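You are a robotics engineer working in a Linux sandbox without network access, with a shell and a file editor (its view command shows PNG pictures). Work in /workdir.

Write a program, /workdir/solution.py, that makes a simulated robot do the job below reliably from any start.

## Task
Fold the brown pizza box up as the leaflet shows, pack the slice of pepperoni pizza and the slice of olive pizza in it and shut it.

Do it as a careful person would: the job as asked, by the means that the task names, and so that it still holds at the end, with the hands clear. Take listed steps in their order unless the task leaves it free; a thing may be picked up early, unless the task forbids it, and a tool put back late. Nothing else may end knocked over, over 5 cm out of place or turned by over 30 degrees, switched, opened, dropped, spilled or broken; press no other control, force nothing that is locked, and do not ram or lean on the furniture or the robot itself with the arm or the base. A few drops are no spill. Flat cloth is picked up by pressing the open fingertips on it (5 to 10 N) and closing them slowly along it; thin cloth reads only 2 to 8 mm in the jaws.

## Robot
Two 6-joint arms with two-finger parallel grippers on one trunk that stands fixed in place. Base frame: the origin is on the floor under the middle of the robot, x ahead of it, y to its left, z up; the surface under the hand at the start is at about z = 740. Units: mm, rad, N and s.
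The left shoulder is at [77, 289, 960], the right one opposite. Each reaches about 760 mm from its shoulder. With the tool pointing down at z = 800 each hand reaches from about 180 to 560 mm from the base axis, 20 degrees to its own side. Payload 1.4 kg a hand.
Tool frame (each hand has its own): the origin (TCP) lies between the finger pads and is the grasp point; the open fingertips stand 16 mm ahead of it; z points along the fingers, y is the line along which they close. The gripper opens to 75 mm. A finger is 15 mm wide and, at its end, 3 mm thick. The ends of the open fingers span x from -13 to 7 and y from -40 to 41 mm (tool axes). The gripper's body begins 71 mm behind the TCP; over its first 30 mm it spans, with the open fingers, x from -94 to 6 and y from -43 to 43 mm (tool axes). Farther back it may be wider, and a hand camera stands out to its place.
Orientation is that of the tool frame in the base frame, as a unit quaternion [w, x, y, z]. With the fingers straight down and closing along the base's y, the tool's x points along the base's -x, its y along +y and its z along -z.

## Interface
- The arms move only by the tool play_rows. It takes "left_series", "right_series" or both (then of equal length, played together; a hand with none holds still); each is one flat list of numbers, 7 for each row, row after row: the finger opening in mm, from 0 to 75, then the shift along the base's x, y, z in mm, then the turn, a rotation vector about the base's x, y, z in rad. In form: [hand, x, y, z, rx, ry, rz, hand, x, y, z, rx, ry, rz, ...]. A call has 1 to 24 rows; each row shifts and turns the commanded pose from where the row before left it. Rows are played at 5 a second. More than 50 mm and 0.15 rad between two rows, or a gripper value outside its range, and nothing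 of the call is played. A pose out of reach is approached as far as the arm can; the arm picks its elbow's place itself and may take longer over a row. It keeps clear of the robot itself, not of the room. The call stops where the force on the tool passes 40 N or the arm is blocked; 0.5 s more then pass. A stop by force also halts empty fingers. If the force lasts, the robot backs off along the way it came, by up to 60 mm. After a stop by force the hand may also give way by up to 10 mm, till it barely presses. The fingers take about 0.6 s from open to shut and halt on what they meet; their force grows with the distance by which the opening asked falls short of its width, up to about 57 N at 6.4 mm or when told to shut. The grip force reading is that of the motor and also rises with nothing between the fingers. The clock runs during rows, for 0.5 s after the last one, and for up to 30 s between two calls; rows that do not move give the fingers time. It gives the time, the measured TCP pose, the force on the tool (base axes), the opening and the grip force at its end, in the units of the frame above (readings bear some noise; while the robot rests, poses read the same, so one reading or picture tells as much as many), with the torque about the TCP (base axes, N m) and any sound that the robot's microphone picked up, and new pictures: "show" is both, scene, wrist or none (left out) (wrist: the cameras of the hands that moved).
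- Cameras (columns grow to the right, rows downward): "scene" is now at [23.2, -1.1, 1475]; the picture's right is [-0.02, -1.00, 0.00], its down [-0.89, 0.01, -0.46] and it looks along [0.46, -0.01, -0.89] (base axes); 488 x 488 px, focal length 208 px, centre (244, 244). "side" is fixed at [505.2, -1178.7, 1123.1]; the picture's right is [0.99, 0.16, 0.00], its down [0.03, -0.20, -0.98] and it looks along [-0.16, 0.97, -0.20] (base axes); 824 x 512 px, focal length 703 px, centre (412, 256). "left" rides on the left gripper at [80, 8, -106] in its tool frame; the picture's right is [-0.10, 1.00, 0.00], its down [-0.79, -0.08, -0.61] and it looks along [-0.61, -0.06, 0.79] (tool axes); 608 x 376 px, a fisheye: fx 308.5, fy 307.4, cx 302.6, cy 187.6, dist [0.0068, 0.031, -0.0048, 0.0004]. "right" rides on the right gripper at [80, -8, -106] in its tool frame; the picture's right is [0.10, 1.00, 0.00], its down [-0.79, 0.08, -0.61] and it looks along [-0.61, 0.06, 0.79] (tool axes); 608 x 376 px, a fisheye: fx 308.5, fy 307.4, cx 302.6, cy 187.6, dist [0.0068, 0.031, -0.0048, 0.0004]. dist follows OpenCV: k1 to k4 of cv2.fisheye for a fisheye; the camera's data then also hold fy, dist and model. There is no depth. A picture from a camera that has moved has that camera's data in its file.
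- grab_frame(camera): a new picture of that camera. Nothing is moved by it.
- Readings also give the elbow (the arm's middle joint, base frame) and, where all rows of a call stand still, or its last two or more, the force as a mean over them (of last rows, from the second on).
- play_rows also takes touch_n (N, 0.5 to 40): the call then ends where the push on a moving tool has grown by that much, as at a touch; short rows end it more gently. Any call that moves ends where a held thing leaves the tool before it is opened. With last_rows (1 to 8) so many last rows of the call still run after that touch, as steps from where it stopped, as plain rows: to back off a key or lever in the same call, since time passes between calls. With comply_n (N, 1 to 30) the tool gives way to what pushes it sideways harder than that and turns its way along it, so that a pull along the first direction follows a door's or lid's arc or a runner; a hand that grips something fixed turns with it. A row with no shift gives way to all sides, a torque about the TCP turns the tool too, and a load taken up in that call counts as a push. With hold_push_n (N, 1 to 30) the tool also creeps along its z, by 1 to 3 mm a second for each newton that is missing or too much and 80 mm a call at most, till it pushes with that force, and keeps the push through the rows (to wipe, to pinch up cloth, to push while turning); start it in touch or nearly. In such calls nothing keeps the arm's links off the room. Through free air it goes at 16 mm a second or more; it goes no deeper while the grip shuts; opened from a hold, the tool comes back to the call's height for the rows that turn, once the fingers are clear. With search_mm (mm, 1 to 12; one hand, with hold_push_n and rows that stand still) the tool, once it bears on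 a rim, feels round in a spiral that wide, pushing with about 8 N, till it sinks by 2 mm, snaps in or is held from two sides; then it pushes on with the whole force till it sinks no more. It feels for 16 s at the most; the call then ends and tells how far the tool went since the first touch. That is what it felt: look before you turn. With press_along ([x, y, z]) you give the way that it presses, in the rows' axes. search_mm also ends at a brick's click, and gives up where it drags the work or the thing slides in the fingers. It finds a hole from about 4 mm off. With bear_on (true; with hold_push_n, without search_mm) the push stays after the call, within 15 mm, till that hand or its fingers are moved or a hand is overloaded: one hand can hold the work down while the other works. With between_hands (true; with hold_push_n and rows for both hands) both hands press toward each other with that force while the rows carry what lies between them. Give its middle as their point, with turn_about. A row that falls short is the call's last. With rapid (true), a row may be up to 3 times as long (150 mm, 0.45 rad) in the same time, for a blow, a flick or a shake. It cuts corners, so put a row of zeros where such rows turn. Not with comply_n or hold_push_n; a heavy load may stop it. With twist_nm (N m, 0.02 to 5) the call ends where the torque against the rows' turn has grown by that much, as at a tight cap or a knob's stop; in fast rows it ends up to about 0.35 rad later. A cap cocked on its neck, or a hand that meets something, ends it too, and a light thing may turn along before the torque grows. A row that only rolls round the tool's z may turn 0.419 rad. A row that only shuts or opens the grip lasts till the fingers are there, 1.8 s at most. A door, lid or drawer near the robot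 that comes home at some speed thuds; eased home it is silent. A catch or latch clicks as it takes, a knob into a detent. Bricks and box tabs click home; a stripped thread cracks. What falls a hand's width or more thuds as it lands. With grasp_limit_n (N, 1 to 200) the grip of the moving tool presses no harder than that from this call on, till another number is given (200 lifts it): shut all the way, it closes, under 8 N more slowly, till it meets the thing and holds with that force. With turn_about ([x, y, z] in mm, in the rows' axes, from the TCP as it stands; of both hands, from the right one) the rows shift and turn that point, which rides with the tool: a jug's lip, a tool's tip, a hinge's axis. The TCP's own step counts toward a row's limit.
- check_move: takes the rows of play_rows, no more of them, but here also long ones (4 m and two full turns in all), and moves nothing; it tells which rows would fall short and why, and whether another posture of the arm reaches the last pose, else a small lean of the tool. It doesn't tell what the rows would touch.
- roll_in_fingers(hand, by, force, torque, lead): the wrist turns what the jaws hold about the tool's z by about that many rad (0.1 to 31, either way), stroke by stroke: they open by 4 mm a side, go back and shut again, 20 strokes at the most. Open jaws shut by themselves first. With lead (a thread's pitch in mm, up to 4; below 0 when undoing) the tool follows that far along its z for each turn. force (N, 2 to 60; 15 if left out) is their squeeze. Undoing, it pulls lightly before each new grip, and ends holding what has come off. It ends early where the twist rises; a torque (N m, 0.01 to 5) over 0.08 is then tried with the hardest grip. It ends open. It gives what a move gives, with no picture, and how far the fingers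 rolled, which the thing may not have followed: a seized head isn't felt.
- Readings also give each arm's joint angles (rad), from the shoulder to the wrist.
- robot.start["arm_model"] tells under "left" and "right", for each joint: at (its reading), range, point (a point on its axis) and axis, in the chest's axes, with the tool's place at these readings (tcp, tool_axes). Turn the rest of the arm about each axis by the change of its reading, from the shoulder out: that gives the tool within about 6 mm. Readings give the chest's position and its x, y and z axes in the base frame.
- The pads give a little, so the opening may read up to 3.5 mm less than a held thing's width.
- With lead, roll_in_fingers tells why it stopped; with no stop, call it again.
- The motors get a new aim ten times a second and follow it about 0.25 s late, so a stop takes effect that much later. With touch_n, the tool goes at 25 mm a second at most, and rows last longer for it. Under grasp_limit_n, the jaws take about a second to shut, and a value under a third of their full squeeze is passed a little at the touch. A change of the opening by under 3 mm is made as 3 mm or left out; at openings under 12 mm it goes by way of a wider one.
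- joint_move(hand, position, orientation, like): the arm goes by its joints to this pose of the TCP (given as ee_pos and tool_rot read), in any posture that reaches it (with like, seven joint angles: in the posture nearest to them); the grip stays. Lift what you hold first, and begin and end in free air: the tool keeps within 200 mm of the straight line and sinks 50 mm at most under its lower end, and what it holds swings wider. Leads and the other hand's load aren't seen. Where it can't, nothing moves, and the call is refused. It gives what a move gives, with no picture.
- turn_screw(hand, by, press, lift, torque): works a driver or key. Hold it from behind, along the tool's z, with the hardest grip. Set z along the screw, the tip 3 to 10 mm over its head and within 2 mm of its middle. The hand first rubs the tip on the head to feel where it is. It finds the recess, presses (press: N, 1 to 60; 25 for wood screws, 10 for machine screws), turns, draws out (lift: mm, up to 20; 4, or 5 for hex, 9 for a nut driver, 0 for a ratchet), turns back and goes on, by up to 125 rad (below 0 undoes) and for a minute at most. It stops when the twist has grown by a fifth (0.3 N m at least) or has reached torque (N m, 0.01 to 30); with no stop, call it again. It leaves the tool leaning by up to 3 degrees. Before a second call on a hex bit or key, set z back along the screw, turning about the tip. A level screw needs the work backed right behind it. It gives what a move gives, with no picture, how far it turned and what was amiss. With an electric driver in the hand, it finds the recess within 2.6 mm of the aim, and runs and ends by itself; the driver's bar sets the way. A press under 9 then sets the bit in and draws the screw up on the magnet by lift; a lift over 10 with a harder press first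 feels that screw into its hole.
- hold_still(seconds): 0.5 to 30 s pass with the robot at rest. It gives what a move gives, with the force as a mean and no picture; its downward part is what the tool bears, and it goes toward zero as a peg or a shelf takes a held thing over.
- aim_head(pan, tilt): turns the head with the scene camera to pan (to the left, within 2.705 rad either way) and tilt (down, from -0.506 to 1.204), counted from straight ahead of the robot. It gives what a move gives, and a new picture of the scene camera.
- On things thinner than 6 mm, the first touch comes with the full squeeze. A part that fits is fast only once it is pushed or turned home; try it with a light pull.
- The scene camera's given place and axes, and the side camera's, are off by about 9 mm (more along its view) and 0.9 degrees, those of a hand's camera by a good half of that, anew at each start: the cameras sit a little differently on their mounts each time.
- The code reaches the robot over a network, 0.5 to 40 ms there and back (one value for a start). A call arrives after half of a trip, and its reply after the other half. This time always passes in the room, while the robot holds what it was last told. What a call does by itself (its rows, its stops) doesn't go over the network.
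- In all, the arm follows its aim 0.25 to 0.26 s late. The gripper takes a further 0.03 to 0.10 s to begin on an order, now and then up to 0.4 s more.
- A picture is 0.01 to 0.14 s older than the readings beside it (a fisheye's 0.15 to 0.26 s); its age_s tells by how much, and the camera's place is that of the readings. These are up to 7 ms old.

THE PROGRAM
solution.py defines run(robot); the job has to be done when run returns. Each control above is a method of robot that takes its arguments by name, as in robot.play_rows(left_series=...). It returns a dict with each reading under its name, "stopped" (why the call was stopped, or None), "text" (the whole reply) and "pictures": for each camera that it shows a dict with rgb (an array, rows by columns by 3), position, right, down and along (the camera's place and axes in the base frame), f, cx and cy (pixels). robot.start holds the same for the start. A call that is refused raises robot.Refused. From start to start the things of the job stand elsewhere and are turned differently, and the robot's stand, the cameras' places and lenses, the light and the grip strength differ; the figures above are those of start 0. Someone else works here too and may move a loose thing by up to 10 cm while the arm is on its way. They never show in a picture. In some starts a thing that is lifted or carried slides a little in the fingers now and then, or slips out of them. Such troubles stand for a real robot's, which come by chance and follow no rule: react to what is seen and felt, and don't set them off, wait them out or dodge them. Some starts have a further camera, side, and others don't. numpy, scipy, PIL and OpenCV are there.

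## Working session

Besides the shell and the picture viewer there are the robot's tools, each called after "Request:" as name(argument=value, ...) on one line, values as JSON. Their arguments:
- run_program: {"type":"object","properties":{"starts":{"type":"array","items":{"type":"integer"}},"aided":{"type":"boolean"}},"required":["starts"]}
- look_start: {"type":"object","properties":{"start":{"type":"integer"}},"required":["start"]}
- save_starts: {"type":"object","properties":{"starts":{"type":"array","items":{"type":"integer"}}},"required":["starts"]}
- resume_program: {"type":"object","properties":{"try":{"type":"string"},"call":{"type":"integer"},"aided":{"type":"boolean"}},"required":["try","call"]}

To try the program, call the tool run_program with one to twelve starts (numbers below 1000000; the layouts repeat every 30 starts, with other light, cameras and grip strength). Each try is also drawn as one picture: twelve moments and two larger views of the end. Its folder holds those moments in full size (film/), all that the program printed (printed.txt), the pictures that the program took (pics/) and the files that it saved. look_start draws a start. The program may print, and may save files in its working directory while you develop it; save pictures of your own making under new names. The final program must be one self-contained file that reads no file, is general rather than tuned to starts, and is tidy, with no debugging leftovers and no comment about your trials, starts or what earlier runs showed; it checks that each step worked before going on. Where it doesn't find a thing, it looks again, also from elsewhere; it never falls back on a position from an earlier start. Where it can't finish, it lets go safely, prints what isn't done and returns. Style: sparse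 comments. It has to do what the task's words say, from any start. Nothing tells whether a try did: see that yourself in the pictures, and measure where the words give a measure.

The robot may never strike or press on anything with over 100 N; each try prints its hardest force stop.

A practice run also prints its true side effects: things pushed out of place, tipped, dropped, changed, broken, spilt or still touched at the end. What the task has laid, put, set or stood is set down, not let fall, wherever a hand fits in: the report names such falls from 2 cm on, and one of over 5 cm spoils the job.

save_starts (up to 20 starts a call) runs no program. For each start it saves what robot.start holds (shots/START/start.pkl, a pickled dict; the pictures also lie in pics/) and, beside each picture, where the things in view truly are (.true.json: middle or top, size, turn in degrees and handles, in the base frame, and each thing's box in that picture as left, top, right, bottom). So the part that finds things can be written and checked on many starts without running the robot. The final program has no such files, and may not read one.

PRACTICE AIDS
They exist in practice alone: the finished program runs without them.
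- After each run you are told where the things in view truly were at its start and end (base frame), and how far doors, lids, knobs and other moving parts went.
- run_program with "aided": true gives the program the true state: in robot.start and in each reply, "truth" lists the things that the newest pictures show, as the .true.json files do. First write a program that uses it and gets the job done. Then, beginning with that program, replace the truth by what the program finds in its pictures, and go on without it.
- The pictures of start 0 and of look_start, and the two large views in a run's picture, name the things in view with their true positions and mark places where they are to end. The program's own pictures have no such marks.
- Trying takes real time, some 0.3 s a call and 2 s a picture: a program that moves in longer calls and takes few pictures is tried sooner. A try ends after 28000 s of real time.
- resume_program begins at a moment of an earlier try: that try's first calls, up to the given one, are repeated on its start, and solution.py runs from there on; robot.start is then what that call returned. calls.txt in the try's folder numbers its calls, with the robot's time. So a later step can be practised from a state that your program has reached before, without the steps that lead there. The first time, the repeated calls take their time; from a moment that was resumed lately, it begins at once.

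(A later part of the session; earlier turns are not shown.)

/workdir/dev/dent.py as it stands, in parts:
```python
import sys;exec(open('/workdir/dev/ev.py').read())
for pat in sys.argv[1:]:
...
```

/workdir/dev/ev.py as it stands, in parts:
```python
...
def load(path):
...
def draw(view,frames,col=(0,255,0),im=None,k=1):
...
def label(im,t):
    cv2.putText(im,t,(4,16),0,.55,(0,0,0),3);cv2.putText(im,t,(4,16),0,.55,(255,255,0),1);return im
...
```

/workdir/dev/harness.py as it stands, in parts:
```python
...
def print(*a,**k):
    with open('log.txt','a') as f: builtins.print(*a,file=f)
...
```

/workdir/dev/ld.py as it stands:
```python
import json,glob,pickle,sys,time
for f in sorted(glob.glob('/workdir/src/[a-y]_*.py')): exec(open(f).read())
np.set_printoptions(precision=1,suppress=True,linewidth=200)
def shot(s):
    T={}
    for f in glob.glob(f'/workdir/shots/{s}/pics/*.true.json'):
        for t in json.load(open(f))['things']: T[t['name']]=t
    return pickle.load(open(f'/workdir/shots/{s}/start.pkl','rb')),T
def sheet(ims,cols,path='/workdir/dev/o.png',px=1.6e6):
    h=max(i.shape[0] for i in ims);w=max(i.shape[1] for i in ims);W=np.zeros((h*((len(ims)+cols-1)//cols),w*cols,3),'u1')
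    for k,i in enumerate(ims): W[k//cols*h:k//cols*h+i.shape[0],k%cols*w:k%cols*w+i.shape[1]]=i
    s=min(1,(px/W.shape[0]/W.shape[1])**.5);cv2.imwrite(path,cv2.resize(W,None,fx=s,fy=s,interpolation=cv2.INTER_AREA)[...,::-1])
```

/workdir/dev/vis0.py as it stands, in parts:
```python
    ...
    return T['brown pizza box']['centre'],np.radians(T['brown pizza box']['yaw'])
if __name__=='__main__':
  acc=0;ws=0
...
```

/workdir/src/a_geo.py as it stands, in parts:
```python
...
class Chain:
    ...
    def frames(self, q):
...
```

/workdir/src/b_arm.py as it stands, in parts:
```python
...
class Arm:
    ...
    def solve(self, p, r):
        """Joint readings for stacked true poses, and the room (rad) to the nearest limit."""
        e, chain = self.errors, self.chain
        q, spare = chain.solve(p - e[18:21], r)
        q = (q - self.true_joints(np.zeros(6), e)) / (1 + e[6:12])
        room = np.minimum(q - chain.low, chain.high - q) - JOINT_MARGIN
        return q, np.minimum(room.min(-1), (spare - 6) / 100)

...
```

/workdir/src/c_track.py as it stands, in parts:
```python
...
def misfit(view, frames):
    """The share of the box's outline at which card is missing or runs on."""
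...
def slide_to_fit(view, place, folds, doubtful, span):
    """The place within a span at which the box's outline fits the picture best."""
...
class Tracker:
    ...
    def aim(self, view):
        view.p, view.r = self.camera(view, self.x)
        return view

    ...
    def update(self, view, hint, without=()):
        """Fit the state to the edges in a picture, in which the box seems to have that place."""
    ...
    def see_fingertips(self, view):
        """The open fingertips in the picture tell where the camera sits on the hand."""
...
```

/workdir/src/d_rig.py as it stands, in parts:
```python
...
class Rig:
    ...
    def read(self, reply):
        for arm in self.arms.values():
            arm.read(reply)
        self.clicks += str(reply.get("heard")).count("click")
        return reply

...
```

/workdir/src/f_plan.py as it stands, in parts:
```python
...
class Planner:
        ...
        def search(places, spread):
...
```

View /workdir/runs/119_start251/film.png

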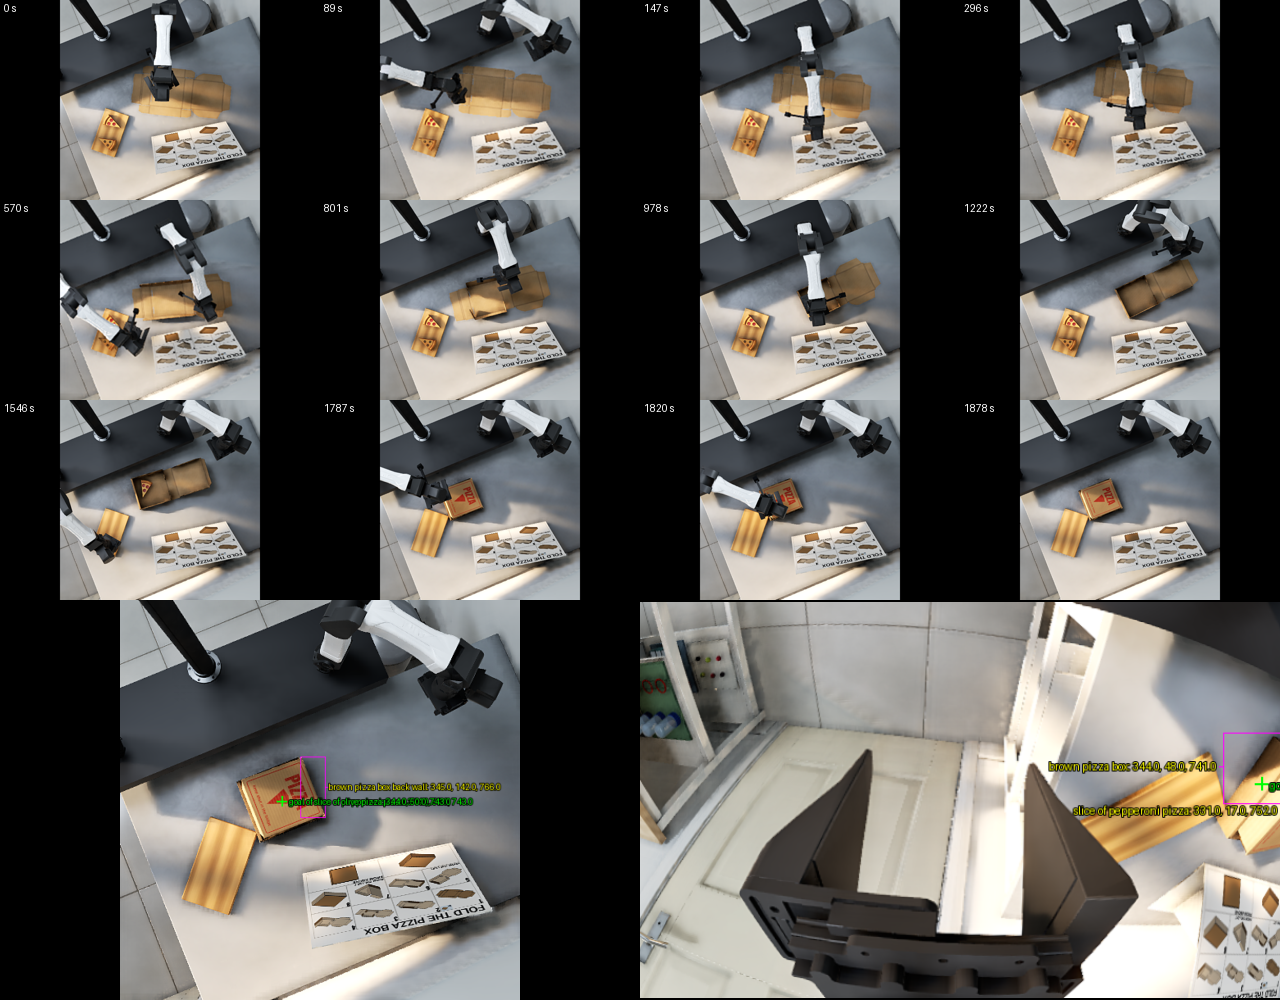

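```bash
cd /workdir && grep "^  L[0-9]\|^STEP\|offset" runs/119_start251/log.txt | sed 's/  */ /g' | cut -c1-110 | awk '/STEP 7 /{f=1} f||/offset/' | head -90; sed -n 19,406p src/c_track.py
```

```text
 offset [ 2.4 -8.3 0.3]
STEP 7 call 340 0s cpu39 roll the front wall over
 L345 l ok0.75 e[-0.1 1.8 0.1] 
 L360 l ok0.73 e[-0.9 1.5 -0.1] 
 L364 l ok0.70 e[-0.7 1.3 -0.1] 
 L376 l ok0.63 e[-1.8 0.8 -0.3] 
 L389 r ok0.70 e[16.3 9.9 -1.6] BAD
 L404 r NO0.21 e[14.4 8.5 -1.8] front=87+2 BAD
 L410 l ok0.65 e[2.3 1.6 0.1] front=91-4 top=49+9 fe-=112-17 BAD
 L422 r ok0.52 e[23.7 22.2 -1.3] top=50+22 s-=80+4 BAD
 L444 recognise 0 [-1.2 -1.6 -0.1] front=90/90 top=90/79 inner=90/101 s+=90/90 s-=90/88 fe+=90/90 fe-=90/90
STEP 8 call 443 0s cpu45 press its tabs home
 L449 l ok0.77 e[-2.6 2.9 -0.2] top=79+11 inner=100-10 BAD
STEP 9 call 456 998s cpu45 keep the back ears in
 L459 l ok0.85 e[-1.5 2. -0.1] be+=90-1 be-=91-1 
STEP 10 call 458 0s cpu46 raise the lid's wings
 L464 l ok0.80 e[-1.6 2. -0.1] 
 L472 l ok0.75 e[-1.7 2.6 -0.1] w+=2-2 
 L481 l ok0.71 e[-1.1 2.3 -0.1] w+=18-1 
 L493 l ok0.64 e[-0.5 3.4 -0.1] w+=30-13 BAD
 L498 l ok0.82 e[-0.4 3.2 -0. ] w+=30-2 
 L505 l ok0.83 e[-1.2 2.5 0.2] w+=54-2 
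 L514 l ok0.72 e[-2.5 1.3 -0.3] w+=93-2 
STEP 11 call 513 0s cpu49 raise the lid's wings
 L518 l ok0.88 e[-2.4 2.4 -0.3] 
 L524 l ok0.80 e[-3.5 2.6 -0.3] w-=20+1 
 L532 l ok0.87 e[-3.2 2.8 -0.5] w-=54+0 
 L540 l ok0.86 e[-1.7 2.9 -0.4] w-=93-1 
STEP 12 call 539 0s cpu50 raise the lid's flap
 L544 l ok0.84 e[-2.1 1.8 -0.4] 
 L551 l ok0.71 e[-2.1 1.7 -0.5] flap=18-2 
 L559 l ok0.71 e[-2.5 2.4 -0.7] flap=36-1 
 L567 l ok0.73 e[-2.8 2.5 -0.7] flap=61-1 
STEP 13 call 566 0s cpu52 raise the back wall
 L573 r ok0.80 e[11.6 16.7 -1.9] BAD
 L580 l ok0.64 e[-1.4 3.6 0.2] 
 L593 r ok0.79 e[ 5.2 14.7 -1.4] back=20-0 BAD
STEP 14 call 592 0s cpu55 pack the slices
 L601 l ok0.84 e[ 0.2 1.5 -0.3] 
 L612 l ok0.64 e[-0.3 3.7 0.1] 
 L637 r ok0.74 e[2.5 7.7 0.6] BAD
 L646 r ok0.51 e[3.2 1.9 1.5] 
 L652 l ok0.43 e[2.3 2.5 1.3] 
 L662 l ok0.50 e[2. 2.9 1.1] 
 L674 l ok0.66 e[-0.6 -0.8 0.4] 
 L700 r ok0.77 e[ 9.6 10.5 -1.4] BAD
 L709 r ok0.70 e[-4. 10.9 -0.5] back=21-6 s+=90-6 BAD
 L715 l ok0.41 e[ 1.6 -4.6 0.4] back=21-6 be+=90-5 
STEP 15 call 714 0s cpu66 shut the lid
 L720 r ok0.65 e[13. 13.6 -0.3] back=21-7 be+=90-5 BAD
 L733 r NO-0.32 e[25.9 75.7 2. ] back=55+35 lid=65-8 flap=69-9 be+=90-4 BAD
 L765 recognise None [ 33.8 111.7 0.8] back=90/30 lid=57/29 flap=60/61 w+=87/87 w-=93/91
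 L769 recognise None [ 33.8 111.6 0.8] back=90/30 lid=57/29 flap=60/61 w+=87/87 w-=93/91
 L772 recognise 4 [12.7 6.8 0.1] back=37/30 lid=20/29 flap=58/61 w+=87/87 w-=93/91
 L777 l ok0.31 e[3. 1.3 0.3] back=30+7 lid=29-9 s+=89-7 BAD
 L788 l ok0.61 e[3.1 2.3 0.4] back=29+8 lid=29-9 BAD
 L792 r ok0.60 e[13.4 12.6 -0.8] back=29+6 lid=29-9 BAD
 L805 r ok0.69 e[19.6 13.4 -1.7] lid=57-2 flap=61-0 BAD
 L838 recognise 0 [21.5 13.1 -0.7] back=87/86 lid=95/81 flap=85/88 w+=93/87 w-=93/91
 L842 r ok0.44 e[19.6 14.5 -0.4] lid=81+14 s+=89-35 w+=88+6 BAD
 L850 recognise 0 [11.5 5.8 0.5] back=88/86 lid=94/81 flap=85/88 w+=93/87 w-=93/91
 L854 r ok0.52 e[10.5 5.5 -0.2] lid=81+5 w+=87+6 BAD
 L862 recognise 0 [12.8 6.3 -0.2] back=89/86 lid=94/81 flap=85/88 w+=93/87 w-=93/91
 L866 r ok0.34 e[17.6 9.2 0.3] lid=81+13 s+=89-29 w+=87+6 BAD
 L874 recognise None [16.8 11.2 0.3] back=87/86 lid=94/81 flap=85/88 w+=93/87 w-=93/91
 L878 recognise 0 [-4.3 16.2 -0.6] back=88/86 lid=90/81 flap=85/88 w+=93/87 w-=93/91
 L882 r NO0.19 e[-4.3 16.2 -0.6] lid=81+9 s+=89-26 w+=87+6 BAD
 L886 r ok0.74 e[ 7.1 5. -0.8] lid=81+5 w+=87+6 BAD
 L894 recognise 0 [13.4 6.8 -0. ] back=89/86 lid=94/81 flap=85/88 w+=93/87 w-=93/91
def carried_by(name):
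    return [] if name == "base" else [name] + carried_by(PANELS[name][0])


SAMPLES = edge_samples()
CARRIES = np.array([[hinge in carried_by(name) for hinge in HINGES] for name in PANELS])
HULLS = [cv2.convexHull(panel[3][:, :2].astype("f4"))[:, 0].astype(float)
         for panel in PANELS.values()]
OUTWARDS = [(np.roll(hull, -1, 0) - hull) @ np.array([[0, -1], [1, 0]]) for hull in HULLS]
RIMS = [np.vstack([np.linspace(a, b, int(norm(b - a) / 20) + 1, endpoint=False)
                   for a, b in zip(outline, np.roll(outline, -1, 0))])
        for *_, outline in PANELS.values()]
OUTLINE, GROOVE, FLUTES, STEP = range(4)
Fit = namedtuple("Fit", "mark quality x cov missed")
RIDGE = [list(PANELS).index(name) for name in ("top", "inner")]


def cast(frames, origin, rays):
    """How far along each ray each panel lies; inf where the ray misses it."""
    hits = []
    for (p, r), hull, outward in zip(frames.values(), HULLS, OUTWARDS):
        start, way = (origin - p) @ r, r.T @ rays.T
        far = -start[2] / (way[2] + 1e-12)
        spot = start[:2, None] + way[:2] * far
        within = (outward @ spot <= dot(hull, outward)[:, None]).all(0)
        hits.append(np.where(within & (far > 0), far, np.inf))
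    return np.array(hits).T


def sample(image, pixels):
    u = pixels.astype("f4").reshape(len(pixels), -1, 2)
    return cv2.remap(image, u, None, cv2.INTER_LINEAR,
                     borderMode=cv2.BORDER_REPLICATE).reshape(pixels.shape[:-1])


def silhouette(view, frames):
    mask = np.zeros(view.free.shape, "u1")
    for (p, r), rim in zip(frames.values(), RIMS):
        cv2.fillPoly(mask, [np.int32(view.pixel(p + rim @ r.T) * 8 + 0.5)], 1, shift=3)
    return mask


class Edges:
    """The edges of the box that a view should show: outlines, flat creases and edges over card."""

    def __init__(self, view, frames, without=(), border=5):
        panel, spot, way, across = SAMPLES
        origins, rots = (np.array(v) for v in zip(*frames.values()))
        point = origins[panel] + np.einsum("nij,nj->ni", rots[panel], spot)
        keep = view.inside(view.pixel(point), border)
        keep &= view.pick(view.free, point) >= (border > 0)
        keep &= ~CARRIES[:, [HINGES.index(hinge) for hinge in without]].any(1)[panel]
        panel, point, way, across = panel[keep], point[keep], way[keep], across[keep]
        along, normal = np.einsum("nij,nj->ni", rots[panel], way), rots[panel][:, :, 2]
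        out, sight = cross(along, normal), unit(view.p - point)
        facing, hits, rows = dot(sight, normal), cast(frames, view.p, -sight), np.arange(len(panel))
        hits[rows, panel] = hits[rows, np.where(across < 0, panel, across)] = np.inf
        seen = hits.min(1) > norm(point - view.p, axis=1) - 1.5
        flat = (across >= 0) & (dot(normal, rots[across][:, :, 2]) > 0.97)
        bent, aside = (across >= 0) & ~flat, unit(cross(along, sight))
        point = point + np.where(bent[:, None], aside, normal) * np.sign(facing)[:, None] * CARD / 2
        pixel = view.pixel(point)
        slopes = (view.pixel(point[:, None] + 0.1 * np.eye(3)) - pixel[:, None]) * 10
        run = np.einsum("nij,ni->nj", slopes, along)
        side = unit(run) @ np.array([[0, 1], [-1, 0]])
        side *= np.sign(np.einsum("nij,ni,nj->n", slopes, out, side))[:, None]
        gain = np.einsum("nij,nj->ni", slopes, side)
        beyond = view.ray(pixel + side * (2 + 5 * norm(gain, axis=1))[:, None])
        outline = ~flat & np.isinf(cast(frames, view.p, beyond).min(1))
        raised = (across < 0) & (point[:, 2] > TABLE + 9)
        keep = seen & (outline | raised | flat & ~np.isin(panel, RIDGE))
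        keep &= (np.abs(facing) > 0.12) | raised & (dot(sight, out) > 0)
        cut = np.abs(dot(gain, normal)) * CARD * (dot(sight, out) > 0) * (across < 0)
        kind = np.select([flat, raised & (cut > 2) & (np.abs(way[:, 1]) > 0.7), outline],
                         [GROOVE, FLUTES, OUTLINE], STEP)
        self.panel, self.point, self.pixel = panel[keep], point[keep], pixel[keep]
        self.side, self.run, self.gain = side[keep], run[keep], gain[keep]
        self.outline, self.kind = outline[keep], kind[keep]
        self.wide = np.where(flat, np.maximum(4 * dot(gain, out), 2), cut)[keep]

    def strength(self, view, offsets):
        """How much the picture looks like each edge at some offsets across it."""
        def at(image, shift, along=(-1.7, 0, 1.7)):
            moved = (offsets[own] + np.reshape(shift, (-1, 1)))[..., None] * self.side[own, None]
            return np.array(
                [sample(image, (self.pixel + self.run * by)[own, None] + moved) for by in along])

        def light(shift):
            return at(view.light, shift).mean(0)

        def warmth(shift):
            return at(view.warmth, shift).mean(0)

        marks = np.zeros(offsets.shape)
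        for kind in set(self.kind):
            own = self.kind == kind
            wide = self.wide[own]
            if kind == OUTLINE:
                marks[own] = (warmth(-1) - warmth(1)) / (light(-3) + 20) * (light(4 + wide) > 55)
                continue
            if kind == GROOVE:
                middle = (light(0) + light(wide / 4) + light(-wide / 4)) / 3
                change = 4 * (np.minimum(light(-wide), light(wide)) - middle)
            elif kind == FLUTES:
                band = np.array(
                    [at(view.light, wide * share, range(-4, 5)) for share in (0.2, 0.5, 0.8)])
                middle, change = band.mean((0, 1)), 1.5 * band.std(1).mean(0)
            else:
                middle, change = light(0), np.abs(light(-1) - light(1))
            marks[own] = change / (middle + 20) * (warmth(wide / 3 - 1) > 0.25 * middle)
        return marks

    def match(self, view, reach):
        """Search across each edge for its place in the picture."""
        steps = np.linspace(-1, 1, 41 if reach.max() > 6 else 21)
        offsets = reach[:, None] * steps
        score = self.strength(view, offsets)
        best, rows = (score * (1 - 0.3 * steps ** 2)).argmax(1), np.arange(len(reach))
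        found = (score[rows, best] > 0.1) & (np.abs(steps[best]) < 1)
        found &= (self.kind == OUTLINE) | (reach < 12)
        return offsets[rows, best], found


def likeness(view, frames, grooves=True):
    """How well the box in that state explains the picture, in pixels of edge."""
    edges = Edges(view, frames)
    if not len(edges.kind):
        return 0
    offsets = np.tile(np.linspace(-2.5, 2.5, 5), (len(edges.kind), 1))
    most = 1 + 0.6 * (edges.kind == FLUTES)
    support = np.clip(edges.strength(view, offsets).max(1) / 0.2, 0, most) - 0.5
    support[(edges.kind == OUTLINE) & (sample(view.light, edges.pixel + 4 * edges.side) < 60)] = 0
    lengths = 5 * norm(edges.run, axis=1) * (grooves | (edges.kind != GROOVE))
    return support @ lengths + view.solid[silhouette(view, frames) > 0].sum() / 6


def misfit(view, frames):
    """The share of the box's outline at which card is missing or runs on."""
    mask, size = silhouette(view, frames), np.ones((11, 11), "u1")
    inner, outer = cv2.erode(mask, size), cv2.dilate(mask, size)
    inner = view.tint[inner > cv2.erode(inner, None)]
    outer = view.tint[cv2.dilate(outer, None) > outer]
    wrong = (inner < -0.7).sum() + (outer > 1.3).sum()
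    return (wrong + 30) / (np.count_nonzero(np.r_[inner, outer]) + 30)


def slide_to_fit(view, place, folds, doubtful, span):
    """The place within a span at which the box's outline fits the picture best."""
    edges = Edges(view, panel_frames(place, folds), doubtful, -span * 3)
    spots, gain = edges.point[edges.outline], edges.gain[edges.outline]
    spin = turn(Z, place[2])
    spots, out = (spots - vec(*place[:2], TABLE)) @ spin, unit(gain) @ spin
    if len(spots) < 20:
        return place
    size, step = vec(1, 1, 1 / 170), max(8, span / 7)
    widths = np.resize([2.5, 5, step], len(spots))[:, None]
    fit = contrast(view, view.brown, spots - out * widths, spots + out * widths)
    seeds = place + grid(*[np.arange(-span, span + 1, step)] * 3) * size

    def score(places):
        return fit(places) - norm((places - place) / size, axis=-1) / span / 50

    return best_place(score, seeds, size * step / 2)[0]


class Tracker:
    """A Kalman filter over the box's place and folds and the errors of arms and cameras."""

    PLACE, FOLDS = slice(0, 3), slice(3, 17)
    CAMERAS = {"left": slice(17, 44), "right": slice(44, 71), "scene": slice(71, 77)}

    def __init__(self, arms):
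        self.arms, self.fixed = arms, set(HINGES)
        spread = np.r_[15, 15, 0.05, np.full(14, 1e-3), Arm.SPREAD, Arm.SPREAD,
                       9, 9, 14, np.full(3, 0.015)]
        self.adopt(np.r_[np.zeros(17), Arm.MEAN, Arm.MEAN, np.zeros(6)], np.diag(spread ** 2))

    def adopt(self, x, cov):
        self.x, self.cov = x, cov
        for side, arm in self.arms.items():
            arm.errors = x[self.CAMERAS[side]].copy()

    @property
    def place(self):
        return self.x[self.PLACE].copy()

    @property
    def folds(self):
        return self.x[self.FOLDS].copy()

    def frames(self):
        return panel_frames(self.x[self.PLACE], self.x[self.FOLDS])

    def angle(self, name):
        return deg(self.x[3 + HINGES.index(name)])

    def spread(self, name):
        return deg(np.sqrt(np.diag(self.cov)[3 + HINGES.index(name)]))

    def expect(self, name, angle, spread):
        i = 3 + HINGES.index(name)
        self.x[i], self.cov[i], self.cov[:, i] = rad(angle), 0, 0
        self.cov[i, i] = rad(spread) ** 2
        self.fixed = self.fixed - {name} if spread else self.fixed | {name}

    def loosen(self, shift):
        self.cov[:3, :3] += np.diag(vec(shift, shift, shift / 150) ** 2)

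    def camera(self, view, x):
        errors, play = x[self.CAMERAS[view.name]], np.r_[x[77:], np.zeros(6)][:6]
        if view.name in self.arms:
            arm = self.arms[view.name]
            return arm.camera(arm.q + play, errors)
        return view.given[0] + errors[:3], rot_exp(errors[3:]) @ view.given[1]

    def aim(self, view):
        view.p, view.r = self.camera(view, self.x)
        return view

    def camera_twists(self, view, x):
        p, r = self.camera(view, x)
        twists = np.zeros((len(x), 6))
        for i in [*range(77)[self.CAMERAS[view.name]], *range(77, len(x))]:
            p1, r1 = self.camera(view, x + 1e-4 * (np.arange(len(x)) == i))
            spin = rot_log(r1 @ r.T) / 1e-4
            twists[i] = -np.r_[(p1 - p) / 1e-4 + cross(p, spin), spin]
        return twists

    def jacobian(self, edges, frames, twists):
        """How each edge shifts across itself with the state."""
        twists[:3] = [*X, 0, 0, 0], [*Y, 0, 0, 0], [*cross(frames["base"][0], Z), *Z]
        for i, name in enumerate(HINGES):
            (p, r), (_, pivot, outward, _) = frames[name], PANELS[name]
            axis = r @ cross(outward, Z)
            twists[3 + i] = np.r_[cross(p + r @ pivot, axis), axis]
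        jac = np.c_[edges.gain, cross(edges.point, edges.gain)] @ twists.T
        jac[:, self.FOLDS] *= CARRIES[edges.panel]
        return jac

    def update(self, view, hint, without=()):
        """Fit the state to the edges in a picture, in which the box seems to have that place."""
        prior = np.r_[self.x, np.zeros(6)]
        cov = np.diag(np.r_[np.zeros(77), np.full(6, 0.002 ** 2)])
        cov[:77, :77] = self.cov
        root = np.linalg.cholesky(cov + 1e-14 * np.eye(83))
        x, twists = prior, self.camera_twists(view, prior)
        for share in (None, 0.8, 0.5, 0.3, 0.15, 0, 0):
            view.p, view.r = self.camera(view, x)
            frames = panel_frames(x[self.PLACE], x[self.FOLDS])
            edges = Edges(view, frames, without)
            if len(edges.panel) < 12:
                return edges.panel, edges.panel < 0
            slopes = self.jacobian(edges, frames, twists)
            jac = slopes @ root
            if share is None:
                shift = slopes[:, :3] @ (hint - x[:3])
                found, reach, miss = 1, 20, 0 * shift
            else:
                near = np.maximum(1.6 * norm(edges.gain, axis=1), 3)
                reach = np.maximum(np.minimum(norm(jac, axis=1), 7 * near) * share, near)
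                miss, found = shift, _ = edges.match(view, reach)
            wanted = shift + slopes @ (x - prior)
            for power in (1, 1, 2, 2):
                weight = found / (1 + (miss * 3 / reach) ** 2) ** power / (reach / 2) ** 2
                weight *= np.where(edges.kind == STEP, 0.3, 1)
                info = np.eye(83) + (jac.T * weight) @ jac
                step = np.linalg.solve(info, (jac.T * weight) @ wanted)
                miss = wanted - jac @ step
            x = prior + root @ step
        view.p, view.r = self.camera(view, x)
        self.adopt(x[:77], (root @ np.linalg.solve(info, root.T))[:77, :77])
        return edges.panel, found & (np.abs(miss) < reach / 2)

    def calibrate(self, view, span):
        """Learn a camera's errors from a picture of the box at rest, if it fits."""
        before = self.x, self.cov
        _, good = self.update(view, slide_to_fit(self.aim(view), self.place, self.folds, (), span))
        if good.sum() / (len(good) + 5) - 2 * misfit(view, self.frames()) > 0.4:
            return True
        self.adopt(*before)
        return False

    def scan(self, view, hinge):
        """Try a fold at every angle, and take the one that the picture speaks for."""
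        folds, usual, spread = self.folds, self.angle(hinge), self.spread(hinge)
        angles, marks = np.r_[usual, np.arange(0, 118, 3)], []
        for angle in angles:
            folds[HINGES.index(hinge)] = rad(angle)
            marks.append(likeness(view, panel_frames(self.place, folds), False))
        marks = marks - 8 * np.log1p(((angles - usual) / max(spread, 3)) ** 2)
        self.x[3 + HINGES.index(hinge)] = rad(angles[marks.argmax()])
        return self.angle(hinge)

    def explain(self, view, place, hinges):
        """Starting from a place, search for the doubtful folds, and fit all to the edges."""
        self.loosen(norm((place - self.place) * vec(1, 1, 150)))
        self.x[:3], before = place, (np.r_[place, self.x[3:]], self.cov.copy())
        if hinges:
            self.update(view, place, hinges)
            place, angles = self.place, [self.scan(view, hinge) for hinge in hinges]
            self.adopt(*before)
            for hinge, angle in zip(hinges, angles):
                self.expect(hinge, angle, max(self.spread(hinge), 6))
        panels, good = self.update(view, place)
        missed = [hinge for i, hinge in enumerate(HINGES, 1) if hinge not in (*self.fixed, "back")
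                  and 4 + good[panels == i].sum() < 0.55 * (panels == i).sum()]
        quality = good.sum() / (len(good) + 5) - 2 * misfit(view, self.frames())
        return Fit(likeness(view, self.frames()), quality, self.x, self.cov, missed)

    def locate(self, view, hinges=(), held=False):
        """Find the box in a picture, first near where it was; tells how well that went."""
        for i, hinge in enumerate(HINGES, 3):
            self.cov[i, i] += rad(0.3 + (self.x[i] > 0.1)) ** 2 * (hinge not in self.fixed)
        start = self.x, self.cov

        def attempt(best, span, hinges):
            self.adopt(start[0].copy(), start[1].copy())
            place = best.x[:3] if best else self.place
            if span:
                place = slide_to_fit(self.aim(view), self.place, self.folds, hinges, span)
            fit = self.explain(view, place, hinges)
            return best if best and best.mark + 30 + span > fit.mark else fit

        best = attempt(None, 0, hinges)
        for span, enough in [(16, 0.75)] if held else [(32, 0.75), (126, 0.5)]:
            if best.quality < enough:
                best = attempt(best, span, hinges)
        if set(best.missed) - set(hinges) and not held:
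            suspects = [hinge for hinge in HINGES if hinge in (*hinges, *best.missed)]
            refolded = attempt(best, 0, suspects)
            best = refolded if best.quality > 0.15 or refolded.quality > 0.5 else best
        self.adopt(*(best[2:4] if best.quality > 0.3 else start))
        self.aim(view)
        return best.quality

    def recognise(self, view, states, held):
        """Which of some sets of folds the picture shows; None if it shows none of them."""
        start, fits = (self.x, self.cov), []
        for state in states:
            self.adopt(start[0].copy(), start[1].copy())
            for hinge, (angle, spread) in state.items():
                self.expect(hinge, angle, spread)
            if self.locate(view, held=held) > 0.3:
                fits.append(
                    (likeness(view, self.frames(), False), state, self.fixed, self.x, self.cov))
        _, state, self.fixed, *fit = max(fits, key=lambda fit: fit[0],
                                         default=(0, None, self.fixed, *start))
        self.adopt(*fit)
        return state

    def see_fingertips(self, view):
        """The open fingertips in the picture tell where the camera sits on the hand."""
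        arm = self.arms[view.name]
        value = gaussian_filter(view.rgb.max(2).astype("f4"), 0.6)
        tips = np.array([[6, sign * (arm.width / 2 + 1), 0] for sign in (-1, 1)])

        def predict(x):
            view.p, view.r = self.camera(view, x)
            p, r = arm.pose(errors=x[self.CAMERAS[arm.side]])
            return view.pixel(p + tips @ r.T).ravel()

        seen = []
        for u in predict(self.x).reshape(2, 2):
            left, top = int(u[0]) - 45, int(u[1]) - 45
            patch = cv2.resize(value[top:top + 110, left:left + 90], None, fx=4, fy=4,
                               interpolation=cv2.INTER_CUBIC)
            level = (np.percentile(patch[-40:], 10) + np.median(patch[:120])) / 2
            labels = cv2.connectedComponents((patch < level).astype("u1"))[1]
            rows, cols = np.nonzero(labels == np.bincount(labels[-1], minlength=2)[1:].argmax() + 1)
            if len(rows) < 500:
                return False
            end = (rows > rows.min() + 4) & (rows < rows.min() + 12)
            if rows.min() == 0 or not 4 < np.ptp(cols[end]) < 48:
                return False
            seen += [left + (cols[end].mean() + 0.5) / 4 - 0.5, top + rows.min() / 4 - 0.5]
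        x = self.x
        for _ in range(3):
            now, jac = predict(x), np.zeros((4, 77))
            for i in range(77)[self.CAMERAS[arm.side]][21:]:
                jac[:, i] = (predict(x + 1e-4 * (np.arange(77) == i)) - now) / 1e-4
            error = seen - now + jac @ (x - self.x)
            doubt = np.linalg.inv(jac @ self.cov @ jac.T + 0.6 * np.eye(4))
            gain = self.cov @ jac.T @ doubt
            x = self.x + gain @ error
        if error @ doubt @ error > 30:
            return False
        self.adopt(x, self.cov - gain @ jac @ self.cov)
        return True
```

```bash
cd /workdir && sed -n 1,42p runs/119_start251/log.txt | sed 's/  */ /g' | cut -c1-130; grep "^  L[0-9]* r" runs/119_start251/log.txt | head -8| cut -c1-110; ls runs/119_start251/v | head -40 | tr '\n' ' '; echo; for r in runs/119* runs/117*; do echo "$(basename $r) l: $(grep '^  L[0-9]* l ok' $r/log.txt | sed 's/.*e\[ *//; s/\].*//' | awk '{s+=$1*$1+$2*$2;n++} END{printf "%.1f/%d", sqrt(s/n),n}') r: $(grep '^  L[0-9]* r ok' $r/log.txt | sed 's/.*e\[ *//; s/\].*//' | awk '{s+=$1*$1+$2*$2;n++} END{printf "%.1f/%d", sqrt(s/n),n}')"; done
```

```text
STEP 0 call 0 0s cpu0 find the things
 1 travel:1244 l[234. 481. 226.] lag[1.4 2.2 3. ] w74.9 g0.1 F[ 2. 2. -0.] | 357 203 741 -28.0 0
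 2 travel:1244 r[ 234. -482. 229.] lag[ 0.9 -1.8 -0.5] w74.9 g0.1 F[1. 0. 0.] | 357 203 741 -28.0 0
 4 travel:1244 l[-46. -4. 189.] lag[0.7 1.7 1.6] w74.9 g0.0 F[ 0. -0. 1.] | 357 203 741 -28.0 0
 5 survey:2070 l[-46. -4. 189.] lag[0.3 1.8 1.6] w74.9 g0.1 F[-0. 0. 1.] | 357 203 741 -28.0 0
 7 travel:1244 l[-44. 111. 75.] lag[-1.1 12.4 3. ] w74.9 g0.1 F[ 0. -1. 1.] | 357 203 741 -28.0 0
 8 travel:1244 l[-47. 120. 75.] lag[1.9 3.8 2.5] w74.9 g0.1 F[ 0. -0. 2.] | 357 203 741 -28.0 0
 9 survey:2070 l[-45. 121. 77.] lag[0.4 2.1 1. ] w74.9 g0.1 F[ 1. -0. 1.] | 357 203 741 -28.0 0
 11 travel:1244 l[ -20. -142. 82.] lag[1.3 4.1 0.9] w74.9 g0.1 F[-0. 0. -1.] | 357 203 741 -28.0 0
 12 survey:2070 l[ -21. -138. 82.] lag[2.1 0.4 0.6] w74.9 g0.0 F[-0. 0. -1.] | 357 203 741 -28.0 0
 14 travel:1244 l[-29. -8. 87.] lag[ -9. 27.5 -10. ] w74.9 g0.0 F[-0. 0. 1.] | 357 203 741 -28.0 0
 15 travel:1244 l[-41. 19. 74.] lag[3.5 0.7 2.9] w74.9 g0.0 F[ 1. -0. 1.] | 357 203 741 -28.0 0
 16 survey:2070 l[-40. 19. 75.] lag[2.1 0.9 2.4] w74.9 g0.1 F[-0. -0. 1.] | 357 203 741 -28.0 0
 18 travel:1244 l[-27. -31. 60.] lag[52.1 12.5 26.3] w74.9 g0.0 F[-2. -1. 1.] | 357 203 741 -28.0 0
 19 travel:1244 l[ 25. -17. 86.] lag[-0.3 -1.5 0.4] w74.9 g0.1 F[-1. -1. -0.] | 357 203 741 -28.0 0
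 20 survey:2070 l[ 24. -19. 87.] lag[ 1.1 -0.2 -0.4] w74.9 g0.0 F[-1. -1. 0.] | 357 203 741 -28.0 0
 22 travel:1244 l[ -13. -126. 66.] lag[ 4.7 -31.2 9.2] w74.9 g0.1 F[-2. 1. -0.] | 357 203 741 -28.0 0
 23 travel:1244 l[ -9. -158. 74.] lag[1.3 1.2 1.2] w74.9 g0.0 F[-1. 1. 1.] | 357 203 741 -28.0 0
 24 survey:2070 l[ -9. -158. 75.] lag[0.6 0.4 0.7] w74.9 g0.1 F[-2. 1. 1.] | 357 203 741 -28.0 0
 26 travel:1244 l[-240. 191. 229.] lag[2.1 2.1 1.3] w74.9 g0.0 F[1. 1. 1.] | 357 203 741 -28.0 0
 27 travel:1244 r[ 67. -197. 164.] lag[0.5 1.1 2.4] w74.9 g0.0 F[-1. -1. -1.] | 357 203 741 -28.0 0
 28 survey:2070 r[ 67. -196. 164.] lag[1.1 0.2 2.2] w74.9 g0.1 F[-1. -2. -1.] | 357 203 741 -28.0 0
 30 travel:1244 r[-9. 72. 64.] lag[-1. 4.7 8.3] w74.9 g0.0 F[ 0. -3. 0.] | 357 203 741 -28.0 0
 31 survey:2070 r[-8. 75. 68.] lag[-1.4 1.6 5.2] w74.9 g0.1 F[-0. -4. -0.] | 357 203 741 -28.0 0
 33 travel:1244 r[-16. -58. 81.] lag[0.8 0.5 3.1] w74.9 g0.2 F[-0. 1. -1.] | 357 203 741 -28.0 0
 34 survey:2070 r[-14. -60. 82.] lag[-0.5 1.7 2.3] w74.9 g0.0 F[ 0. 0. -1.] | 357 203 741 -28.0 0
 36 travel:1244 r[21. 8. 66.] lag[ 5.8 8.9 14.1] w74.9 g0.0 F[-1. -2. 0.] | 357 203 741 -28.0 0
 37 travel:1244 r[30. 14. 72.] lag[-3.2 2.2 8.2] w74.9 g0.1 F[0. 1. 0.] | 357 203 741 -28.0 0
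 38 survey:2070 r[29. 15. 73.] lag[-2.7 1.8 7.5] w74.9 g0.2 F[-0. 0. 1.] | 357 203 741 -28.0 0
 40 travel:1244 r[ -9. -169. 65.] lag[2. 5.9 6.3] w74.9 g0.1 F[1. 1. 0.] | 357 203 741 -28.0 0
 41 survey:2070 r[ -7. -165. 68.] lag[-0.2 2. 3.5] w74.9 g0.1 F[ 1. 1. -0.] | 357 203 741 -28.0 0
 43 travel:1244 r[ 55. -109. 96.] lag[-45.1 27.2 -21.5] w74.9 g0.0 F[-0. -1. -0.] | 357 203 741 -28.0 0
 44 travel:1244 r[ 10. -84. 72.] lag[-0.4 1.8 2.7] w74.9 g0.1 F[ 0. -1. 0.] | 357 203 741 -28.0 0
 45 survey:2070 r[ 10. -84. 72.] lag[-0.4 1.6 2.9] w74.9 g0.1 F[ 0. -2. 0.] | 357 203 741 -28.0 0
 47 travel:1244 r[ 321. -480. 167.] lag[ -96.1 -184.7 63.1] w74.9 g0.1 F[-1. -0. -1.] | 357 203 741 -28.0 0
 48 travel:1244 r[ 225. -667. 230.] lag[0.6 2.1 0.5] w74.9 g0.1 F[-1. -0. 0.] | 357 203 741 -28.0 0
 survey True
 offset [ 2.4 -8.3 0.3]
 box [359.6 194.5 -28.2] board [ 449. -182.8 49. ] leaflet [728.3 195.8 843.2] edge 170.0 [-1. 0. 0.]
STEP 1 call 48 0s cpu9 raise the side walls
 plan [359.6 194.5 -28.2] l:Creaserpit0.0,hea90.0,cos0.0 0s
 51 travel:1244 l[103. 2. 72.] lag[0. 0.7 2.7] w74.9 g0.1 F[-1. 0. 0.] | 357 203 741 -28.0 0
  L228 r ok0.79 e[ 1.4  8.3 -0.5] s+=76-1 fe+=-1+1 BAD
  L239 r ok0.63 e[13.2  7.9  0.2] s+=67-1 fe+=74+18 BAD
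  L389 r ok0.70 e[16.3  9.9 -1.6] BAD
  L404 r NO0.21 e[14.4  8.5 -1.8] front=87+2 BAD
  L422 r ok0.52 e[23.7 22.2 -1.3] top=50+22 s-=80+4 BAD
  L444 recognise 0 [-1.2 -1.6 -0.1] front=90/90 top=90/79 inner=90/101 s+=90/90 s-=90/88 fe+=90/90 fe-=90/90
  L573 r ok0.80 e[11.6 16.7 -1.9] BAD
  L593 r ok0.79 e[ 5.2 14.7 -1.4] back=20-0 BAD
0003.pkl 0003_scene.jpg 0006.pkl 0006_left.jpg 0010.pkl 0010_left.jpg 0013.pkl 0013_left.jpg 0017.pkl 0017_left.jpg 0021.pkl 0021_left.jpg 0025.pkl 0025_left.jpg 0029.pkl 0029_right.jpg 0032.pkl 0032_right.jpg 0035.pkl 0035_right.jpg 0039.pkl 0039_right.jpg 0042.pkl 0042_right.jpg 0046.pkl 0046_right.jpg 0049.pkl 0049_scene.jpg 0050.pkl 0050_scene.jpg 0053.pkl 0053_left.jpg 0060.pkl 0060_left.jpg 0069.pkl 0069_left.jpg 0074.pkl 0074_left.jpg 0082.pkl 0082_left.jpg 
119_start240 l: 3.4/68 r: 4.7/18
119_start241 l: 2.2/54 r: 2.7/13
119_start242 l: 2.9/74 r: 4.6/19
119_start243 l: 2.5/59 r: 2.0/15
119_start244 l: 2.6/50 r: 2.5/17
119_start245 l: 3.2/66 r: 2.9/15
119_start246 l: 2.6/71 r: 2.7/13
119_start247 l: 2.1/63 r: 2.1/15
119_start248 l: 3.4/72 r: 4.1/18
119_start249 l: 4.1/61 r: 3.0/16
119_start250 l: 1.8/61 r: 2.1/15
119_start251 l: 2.4/71 r: 17.6/17
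117_start212 l: 2.6/62 r: 3.5/15
117_start215 l: 2.8/65 r: 2.1/15
117_start219 l: 3.2/76 r: 3.1/11
117_start223 l: 2.6/58 r: 2.9/15
117_start226 l: 2.3/60 r: 3.8/13
117_start228 l: 2.7/64 r: 3.2/13
117_start234 l: 2.1/66 r: 2.4/12
117_start235 l: 2.8/61 r: 2.8/16
117_start236 l: 3.0/52 r: 2.7/17
117_start237 l: 2.3/53 r: 2.0/15
117_start238 l: 2.9/75 r: 2.8/11
117_start239 l: 3.1/53 r: 3.7/13
```

```bash
cd /workdir && cat > dev/sv.py <<'E'
"""Replay a survey offline: sv.py RUN:START"""
import sys;exec(open('/workdir/dev/ev.py').read())
def replay(run,show=None,quiet=False):
    P=sorted(glob.glob(f'/workdir/runs/{run}/v/*.pkl'));ims=[];out=[]
    n0=int(re.search(r'STEP 1 call (\d+)',open(f'/workdir/runs/{run}/log.txt').read())[1])
    for p in P:
        if int(p[-8:-4])>n0: break
        job,v,rec=load(p)
        if rec['cam']=='scene': continue
        x0,c0=job.box.x.copy(),job.box.cov.copy()
        tips=job.box.see_fingertips(v);im=draw(job.box.aim(v),job.box.frames(),(0,128,255))
        first=not any(o[0]==rec['cam'] for o in out)
        x1,c1=job.box.x.copy(),job.box.cov.copy()
        _,good=job.box.update(v,slide_to_fit(job.box.aim(v),job.box.place,job.box.folds,(),98 if first else 48))
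        d=job.box.x-x1;chi=d@np.linalg.solve(c1+1e-14*np.eye(77),d)
        out.append((rec['cam'],p[-8:-4],tips,len(good),round(good.sum()/(len(good)+5),2),round(misfit(v,job.box.frames()),2),round(chi,1)))
        if not quiet: print(*out[-1])
        if rec['cam']==show: ims.append(label(draw(v,job.box.frames(),im=im),p[-8:-4]))
    if ims: cv2.imwrite('/tmp/m.png',np.vstack([np.hstack((ims+[0*ims[0]]*3)[i:i+3]) for i in (0,3)])[...,::-1])
    return out
if __name__=='__main__': replay(sys.argv[1],*sys.argv[2:])
E
python3 dev/sv.py 119_start251 right
```

```text
left 0006 True 361 0.96 0.02 4.4
left 0010 True 236 0.89 0.02 2.0
left 0013 False 180 0.83 0.02 3.5
left 0017 True 141 0.95 0.02 0.7
left 0021 False 196 0.93 0.02 5.1
left 0025 True 225 0.87 0.02 1.7
right 0029 False 446 0.97 0.01 15.3
right 0032 True 277 0.56 0.03 6.7
right 0035 True 242 0.59 0.05 12.2
right 0039 True 289 0.29 0.09 9.9
right 0042 False 406 0.46 0.12 3.9
right 0046 True 296 0.55 0.23 24.4
```

View /tmp/m.png

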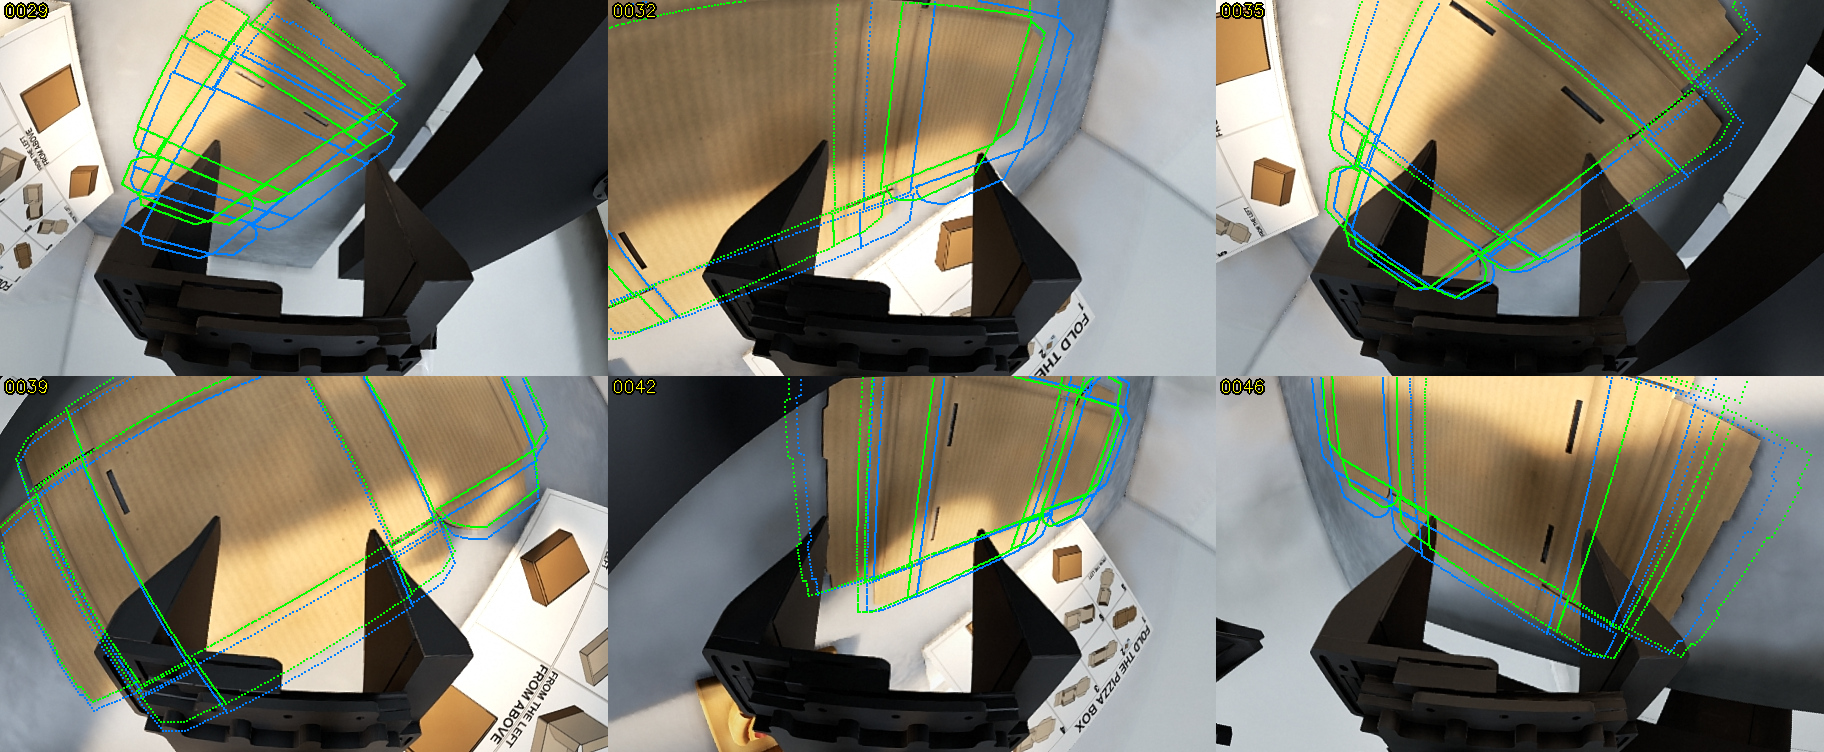

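```bash
cd /workdir && cat > /tmp/t.py <<'E'
__name__='x'
exec(open('/workdir/dev/sv.py').read())
for r in sorted(sum([glob.glob(f'/workdir/runs/{p}*') for p in sys.argv[1:]],[])):
    try: o=replay(r.split('/')[-1],quiet=True)
    except Exception as e: print(r,repr(e)[:60]);continue
    print(r[-12:],' | '.join(' '.join(f'{q[4]-2*q[5]:.2f}'[1:]+('' if q[2] else '*') for q in o if q[0]==s) for s in('left','right')),flush=True)
E
(python3 /tmp/t.py 119 117 > /tmp/a.txt &); python3 /tmp/t.py 104 092 > /tmp/b.txt; sleep 5; cat /tmp/a.txt /tmp/b.txt
```

```text
117_start212 .92 .83 .89 .91 .88 .90 | .86 .92 .85* .93 .84 .95
117_start215 .94 .84 .91 .88* .91 .88* | .92 .91 .91 .93* .91* .91
117_start219 .74 .85 .78 .90 .90 .83* | .85* .77* .84 .85 .89 .79
117_start223 .90 .85 .91 .87 .83 .92* | .84 .89 .86 .90 .84 .83
117_start226 .91 .86 .88 .92 .90* .88 | .90 .91 .83 .87 .80* .88
117_start228 .92 .92 .89* .86* .92 .87* | .91 .83* .87* .87* .88*
117_start234 .94 .90 .91* .78 .93* .89 | .91 .92 .83* .90 .90 .91
117_start235 .93 .72 .91* .90* .91* .92 | .88 .90 .88* .90 .74 .91
117_start236 .94 .80 .93 .86* .94* .93 | .92 .90 .87* .91 .84 .93*
117_start237 .87 .80 .90* .71 .88 .91 | .87 .90 .86 .80 .83* .89
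117_start238 .94 .84* .89 .91 .85* .85 | .89 .92* .68 .84 .83* .87
117_start239 .74 .86 .93 .87* .84 .85 | .89 .89* .90 .40 .70* .84
119_start240 .26 .52 .58* .69* .37 .63* | .79* .31 .81* .55 .77 .86
119_start241 .84 .85 .86* .85* .68* .84 | .86 .90 .86 .88 .83 .89
119_start242 .94 .79 .89 .93 .88 .88 | .91 .90* .90 .86 .84 .88
119_start243 .92* .78* .87 .92 .92 .83* | .87 .90 .85 .89 .89
119_start244 .93 .82 .86 .88* .92 .85 | .89 .93 .90 .92* .88 .82
119_start245 .94 .84 .93 .86 .83* .92 | .92 .88 .91* .94 .91* .92
119_start246 .92 .92 .82 .92 .88* .77 | .88 .85 .81* .89 .91 .92
119_start247 .92 .88 .80* .83 .89* .85 | .90* .92 .87 .94 .88 .92
119_start248 .54 .53 .77* .27 .85* .66* | .75* .73 .55 .75 .76 .76
119_start249 .67 .47 .73 .71 .79* .64 | .84 .74* .82* .91 .89 .80
119_start250 .91 .91 .84* .87* .90* .84* | .89* .53* .93 .84* .86 .93*
119_start251 .92 .85 .79* .91 .89* .83 | .95* .50 .49 .11 .22* .09
092_start110 .89 .87 .92 .87 .87 .92 | .91* .75* .89 .80* .87
092_start111 .89* .93* .85* .89 .89 .86* | .90 .84 .93 .90 .92*
092_start112 .95 .87 .91 .83 .91 .81 | .89 .91 .89 .94 .86 .92
092_start113 .90 .86 .82 .93 .90 .85 | .87* .87 .87 .93 .90 .90
092_start114 .94 .82 .89 .86 .92* .85 | .89 .90 .83* .91 .79 .90
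092_start115 .93 .63 .91* .90 .92* .93 | .85 .89 .90* .90 .73 .91
092_start116 .94 .81 .91 .83* .94* .91* | .89 .93 .83* .89 .83 .90*
092_start117 .83 .83 .85* .72 .82 .87* | .82 .87 .66 .81* .79* .92
092_start118 .94 .83 .89 .91 .84 .85 | .89 .89 .66 .82 .85 .88
092_start119 .81 .87 .92 .91 .89 .86 | .92 .92* .90 .91 .84* .88
092_start129 .72* .83 .76 .83 .90 .77 | .82* .79* .85* .84 .85* .85
092_start131 .93 .91 .76* .92 .83 .90 | .93* .89 .90 .89 .91* .87
104_start222 .76 .42 .76 .31* .26* .38 | .76* .89 .85* .91 .80 .87*
104_start223 .90 .87 .91 .87 .84 .91* | .86 .89 .86 .90 .86 .86
104_start224 .89 .86* .87 .80* .89 .88* | .87 .88 .92 .89 .91* .86
104_start225 .94 .84 .91 .93 .90 .87* | .87 .86 .85 .84 .84 .79*
104_start226 .91 .88 .87 .92 .91* .92 | .91 .91 .81 .87 .82* .85
104_start227 .82 .78 .79* .91 .91* .86* | .82* .85 .84 .85* .83 .89
104_start228 .91 .93 .88* .84* .92 .86* | .89 .83* .88 .87* .88*
104_start229 .88* .91* .86* .90 .86 .91 | .89 .92 .89* .92
104_start230 .93 .91 .92 .89* .93 .93* | .81 .81* .89 .79* .93*
104_start231 .90 .94* .87* .91 .85 .85* | .87 .92 .88* .93*
104_start232 .91 .83 .92 .77* .88 .79* | .83 .90 .92 .84 .86 .87
104_start233 .92 .81 .92 .92 .86* .85 | .87* .90 .83 .90 .83 .88
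```

```bash
cd /workdir && python3 dev/sv.py 119_start240 left | head -6; cp /tmp/m.png /tmp/m1.png; python3 dev/sv.py 119_start248 left | head -6; python3 -c "
import cv2,numpy as np
cv2.imwrite('/tmp/m.png',cv2.resize(np.vstack([cv2.imread('/tmp/m1.png'),cv2.imread('/tmp/m.png')]),None,fx=.8,fy=.8,interpolation=cv2.INTER_AREA))"
```

```text
left 0006 True 353 0.64 0.19 2.9
left 0010 True 349 0.7 0.09 4.1
left 0013 False 223 0.74 0.08 6.8
left 0018 False 423 0.71 0.01 6.3
left 0022 True 293 0.63 0.13 10.0
left 0025 False 332 0.67 0.02 8.3
left 0006 True 406 0.68 0.07 4.0
left 0010 True 324 0.69 0.08 5.1
left 0013 False 362 0.83 0.03 3.4
left 0017 True 206 0.55 0.14 2.0
left 0020 False 191 0.89 0.02 1.4
left 0024 False 275 0.74 0.04 0.6
```

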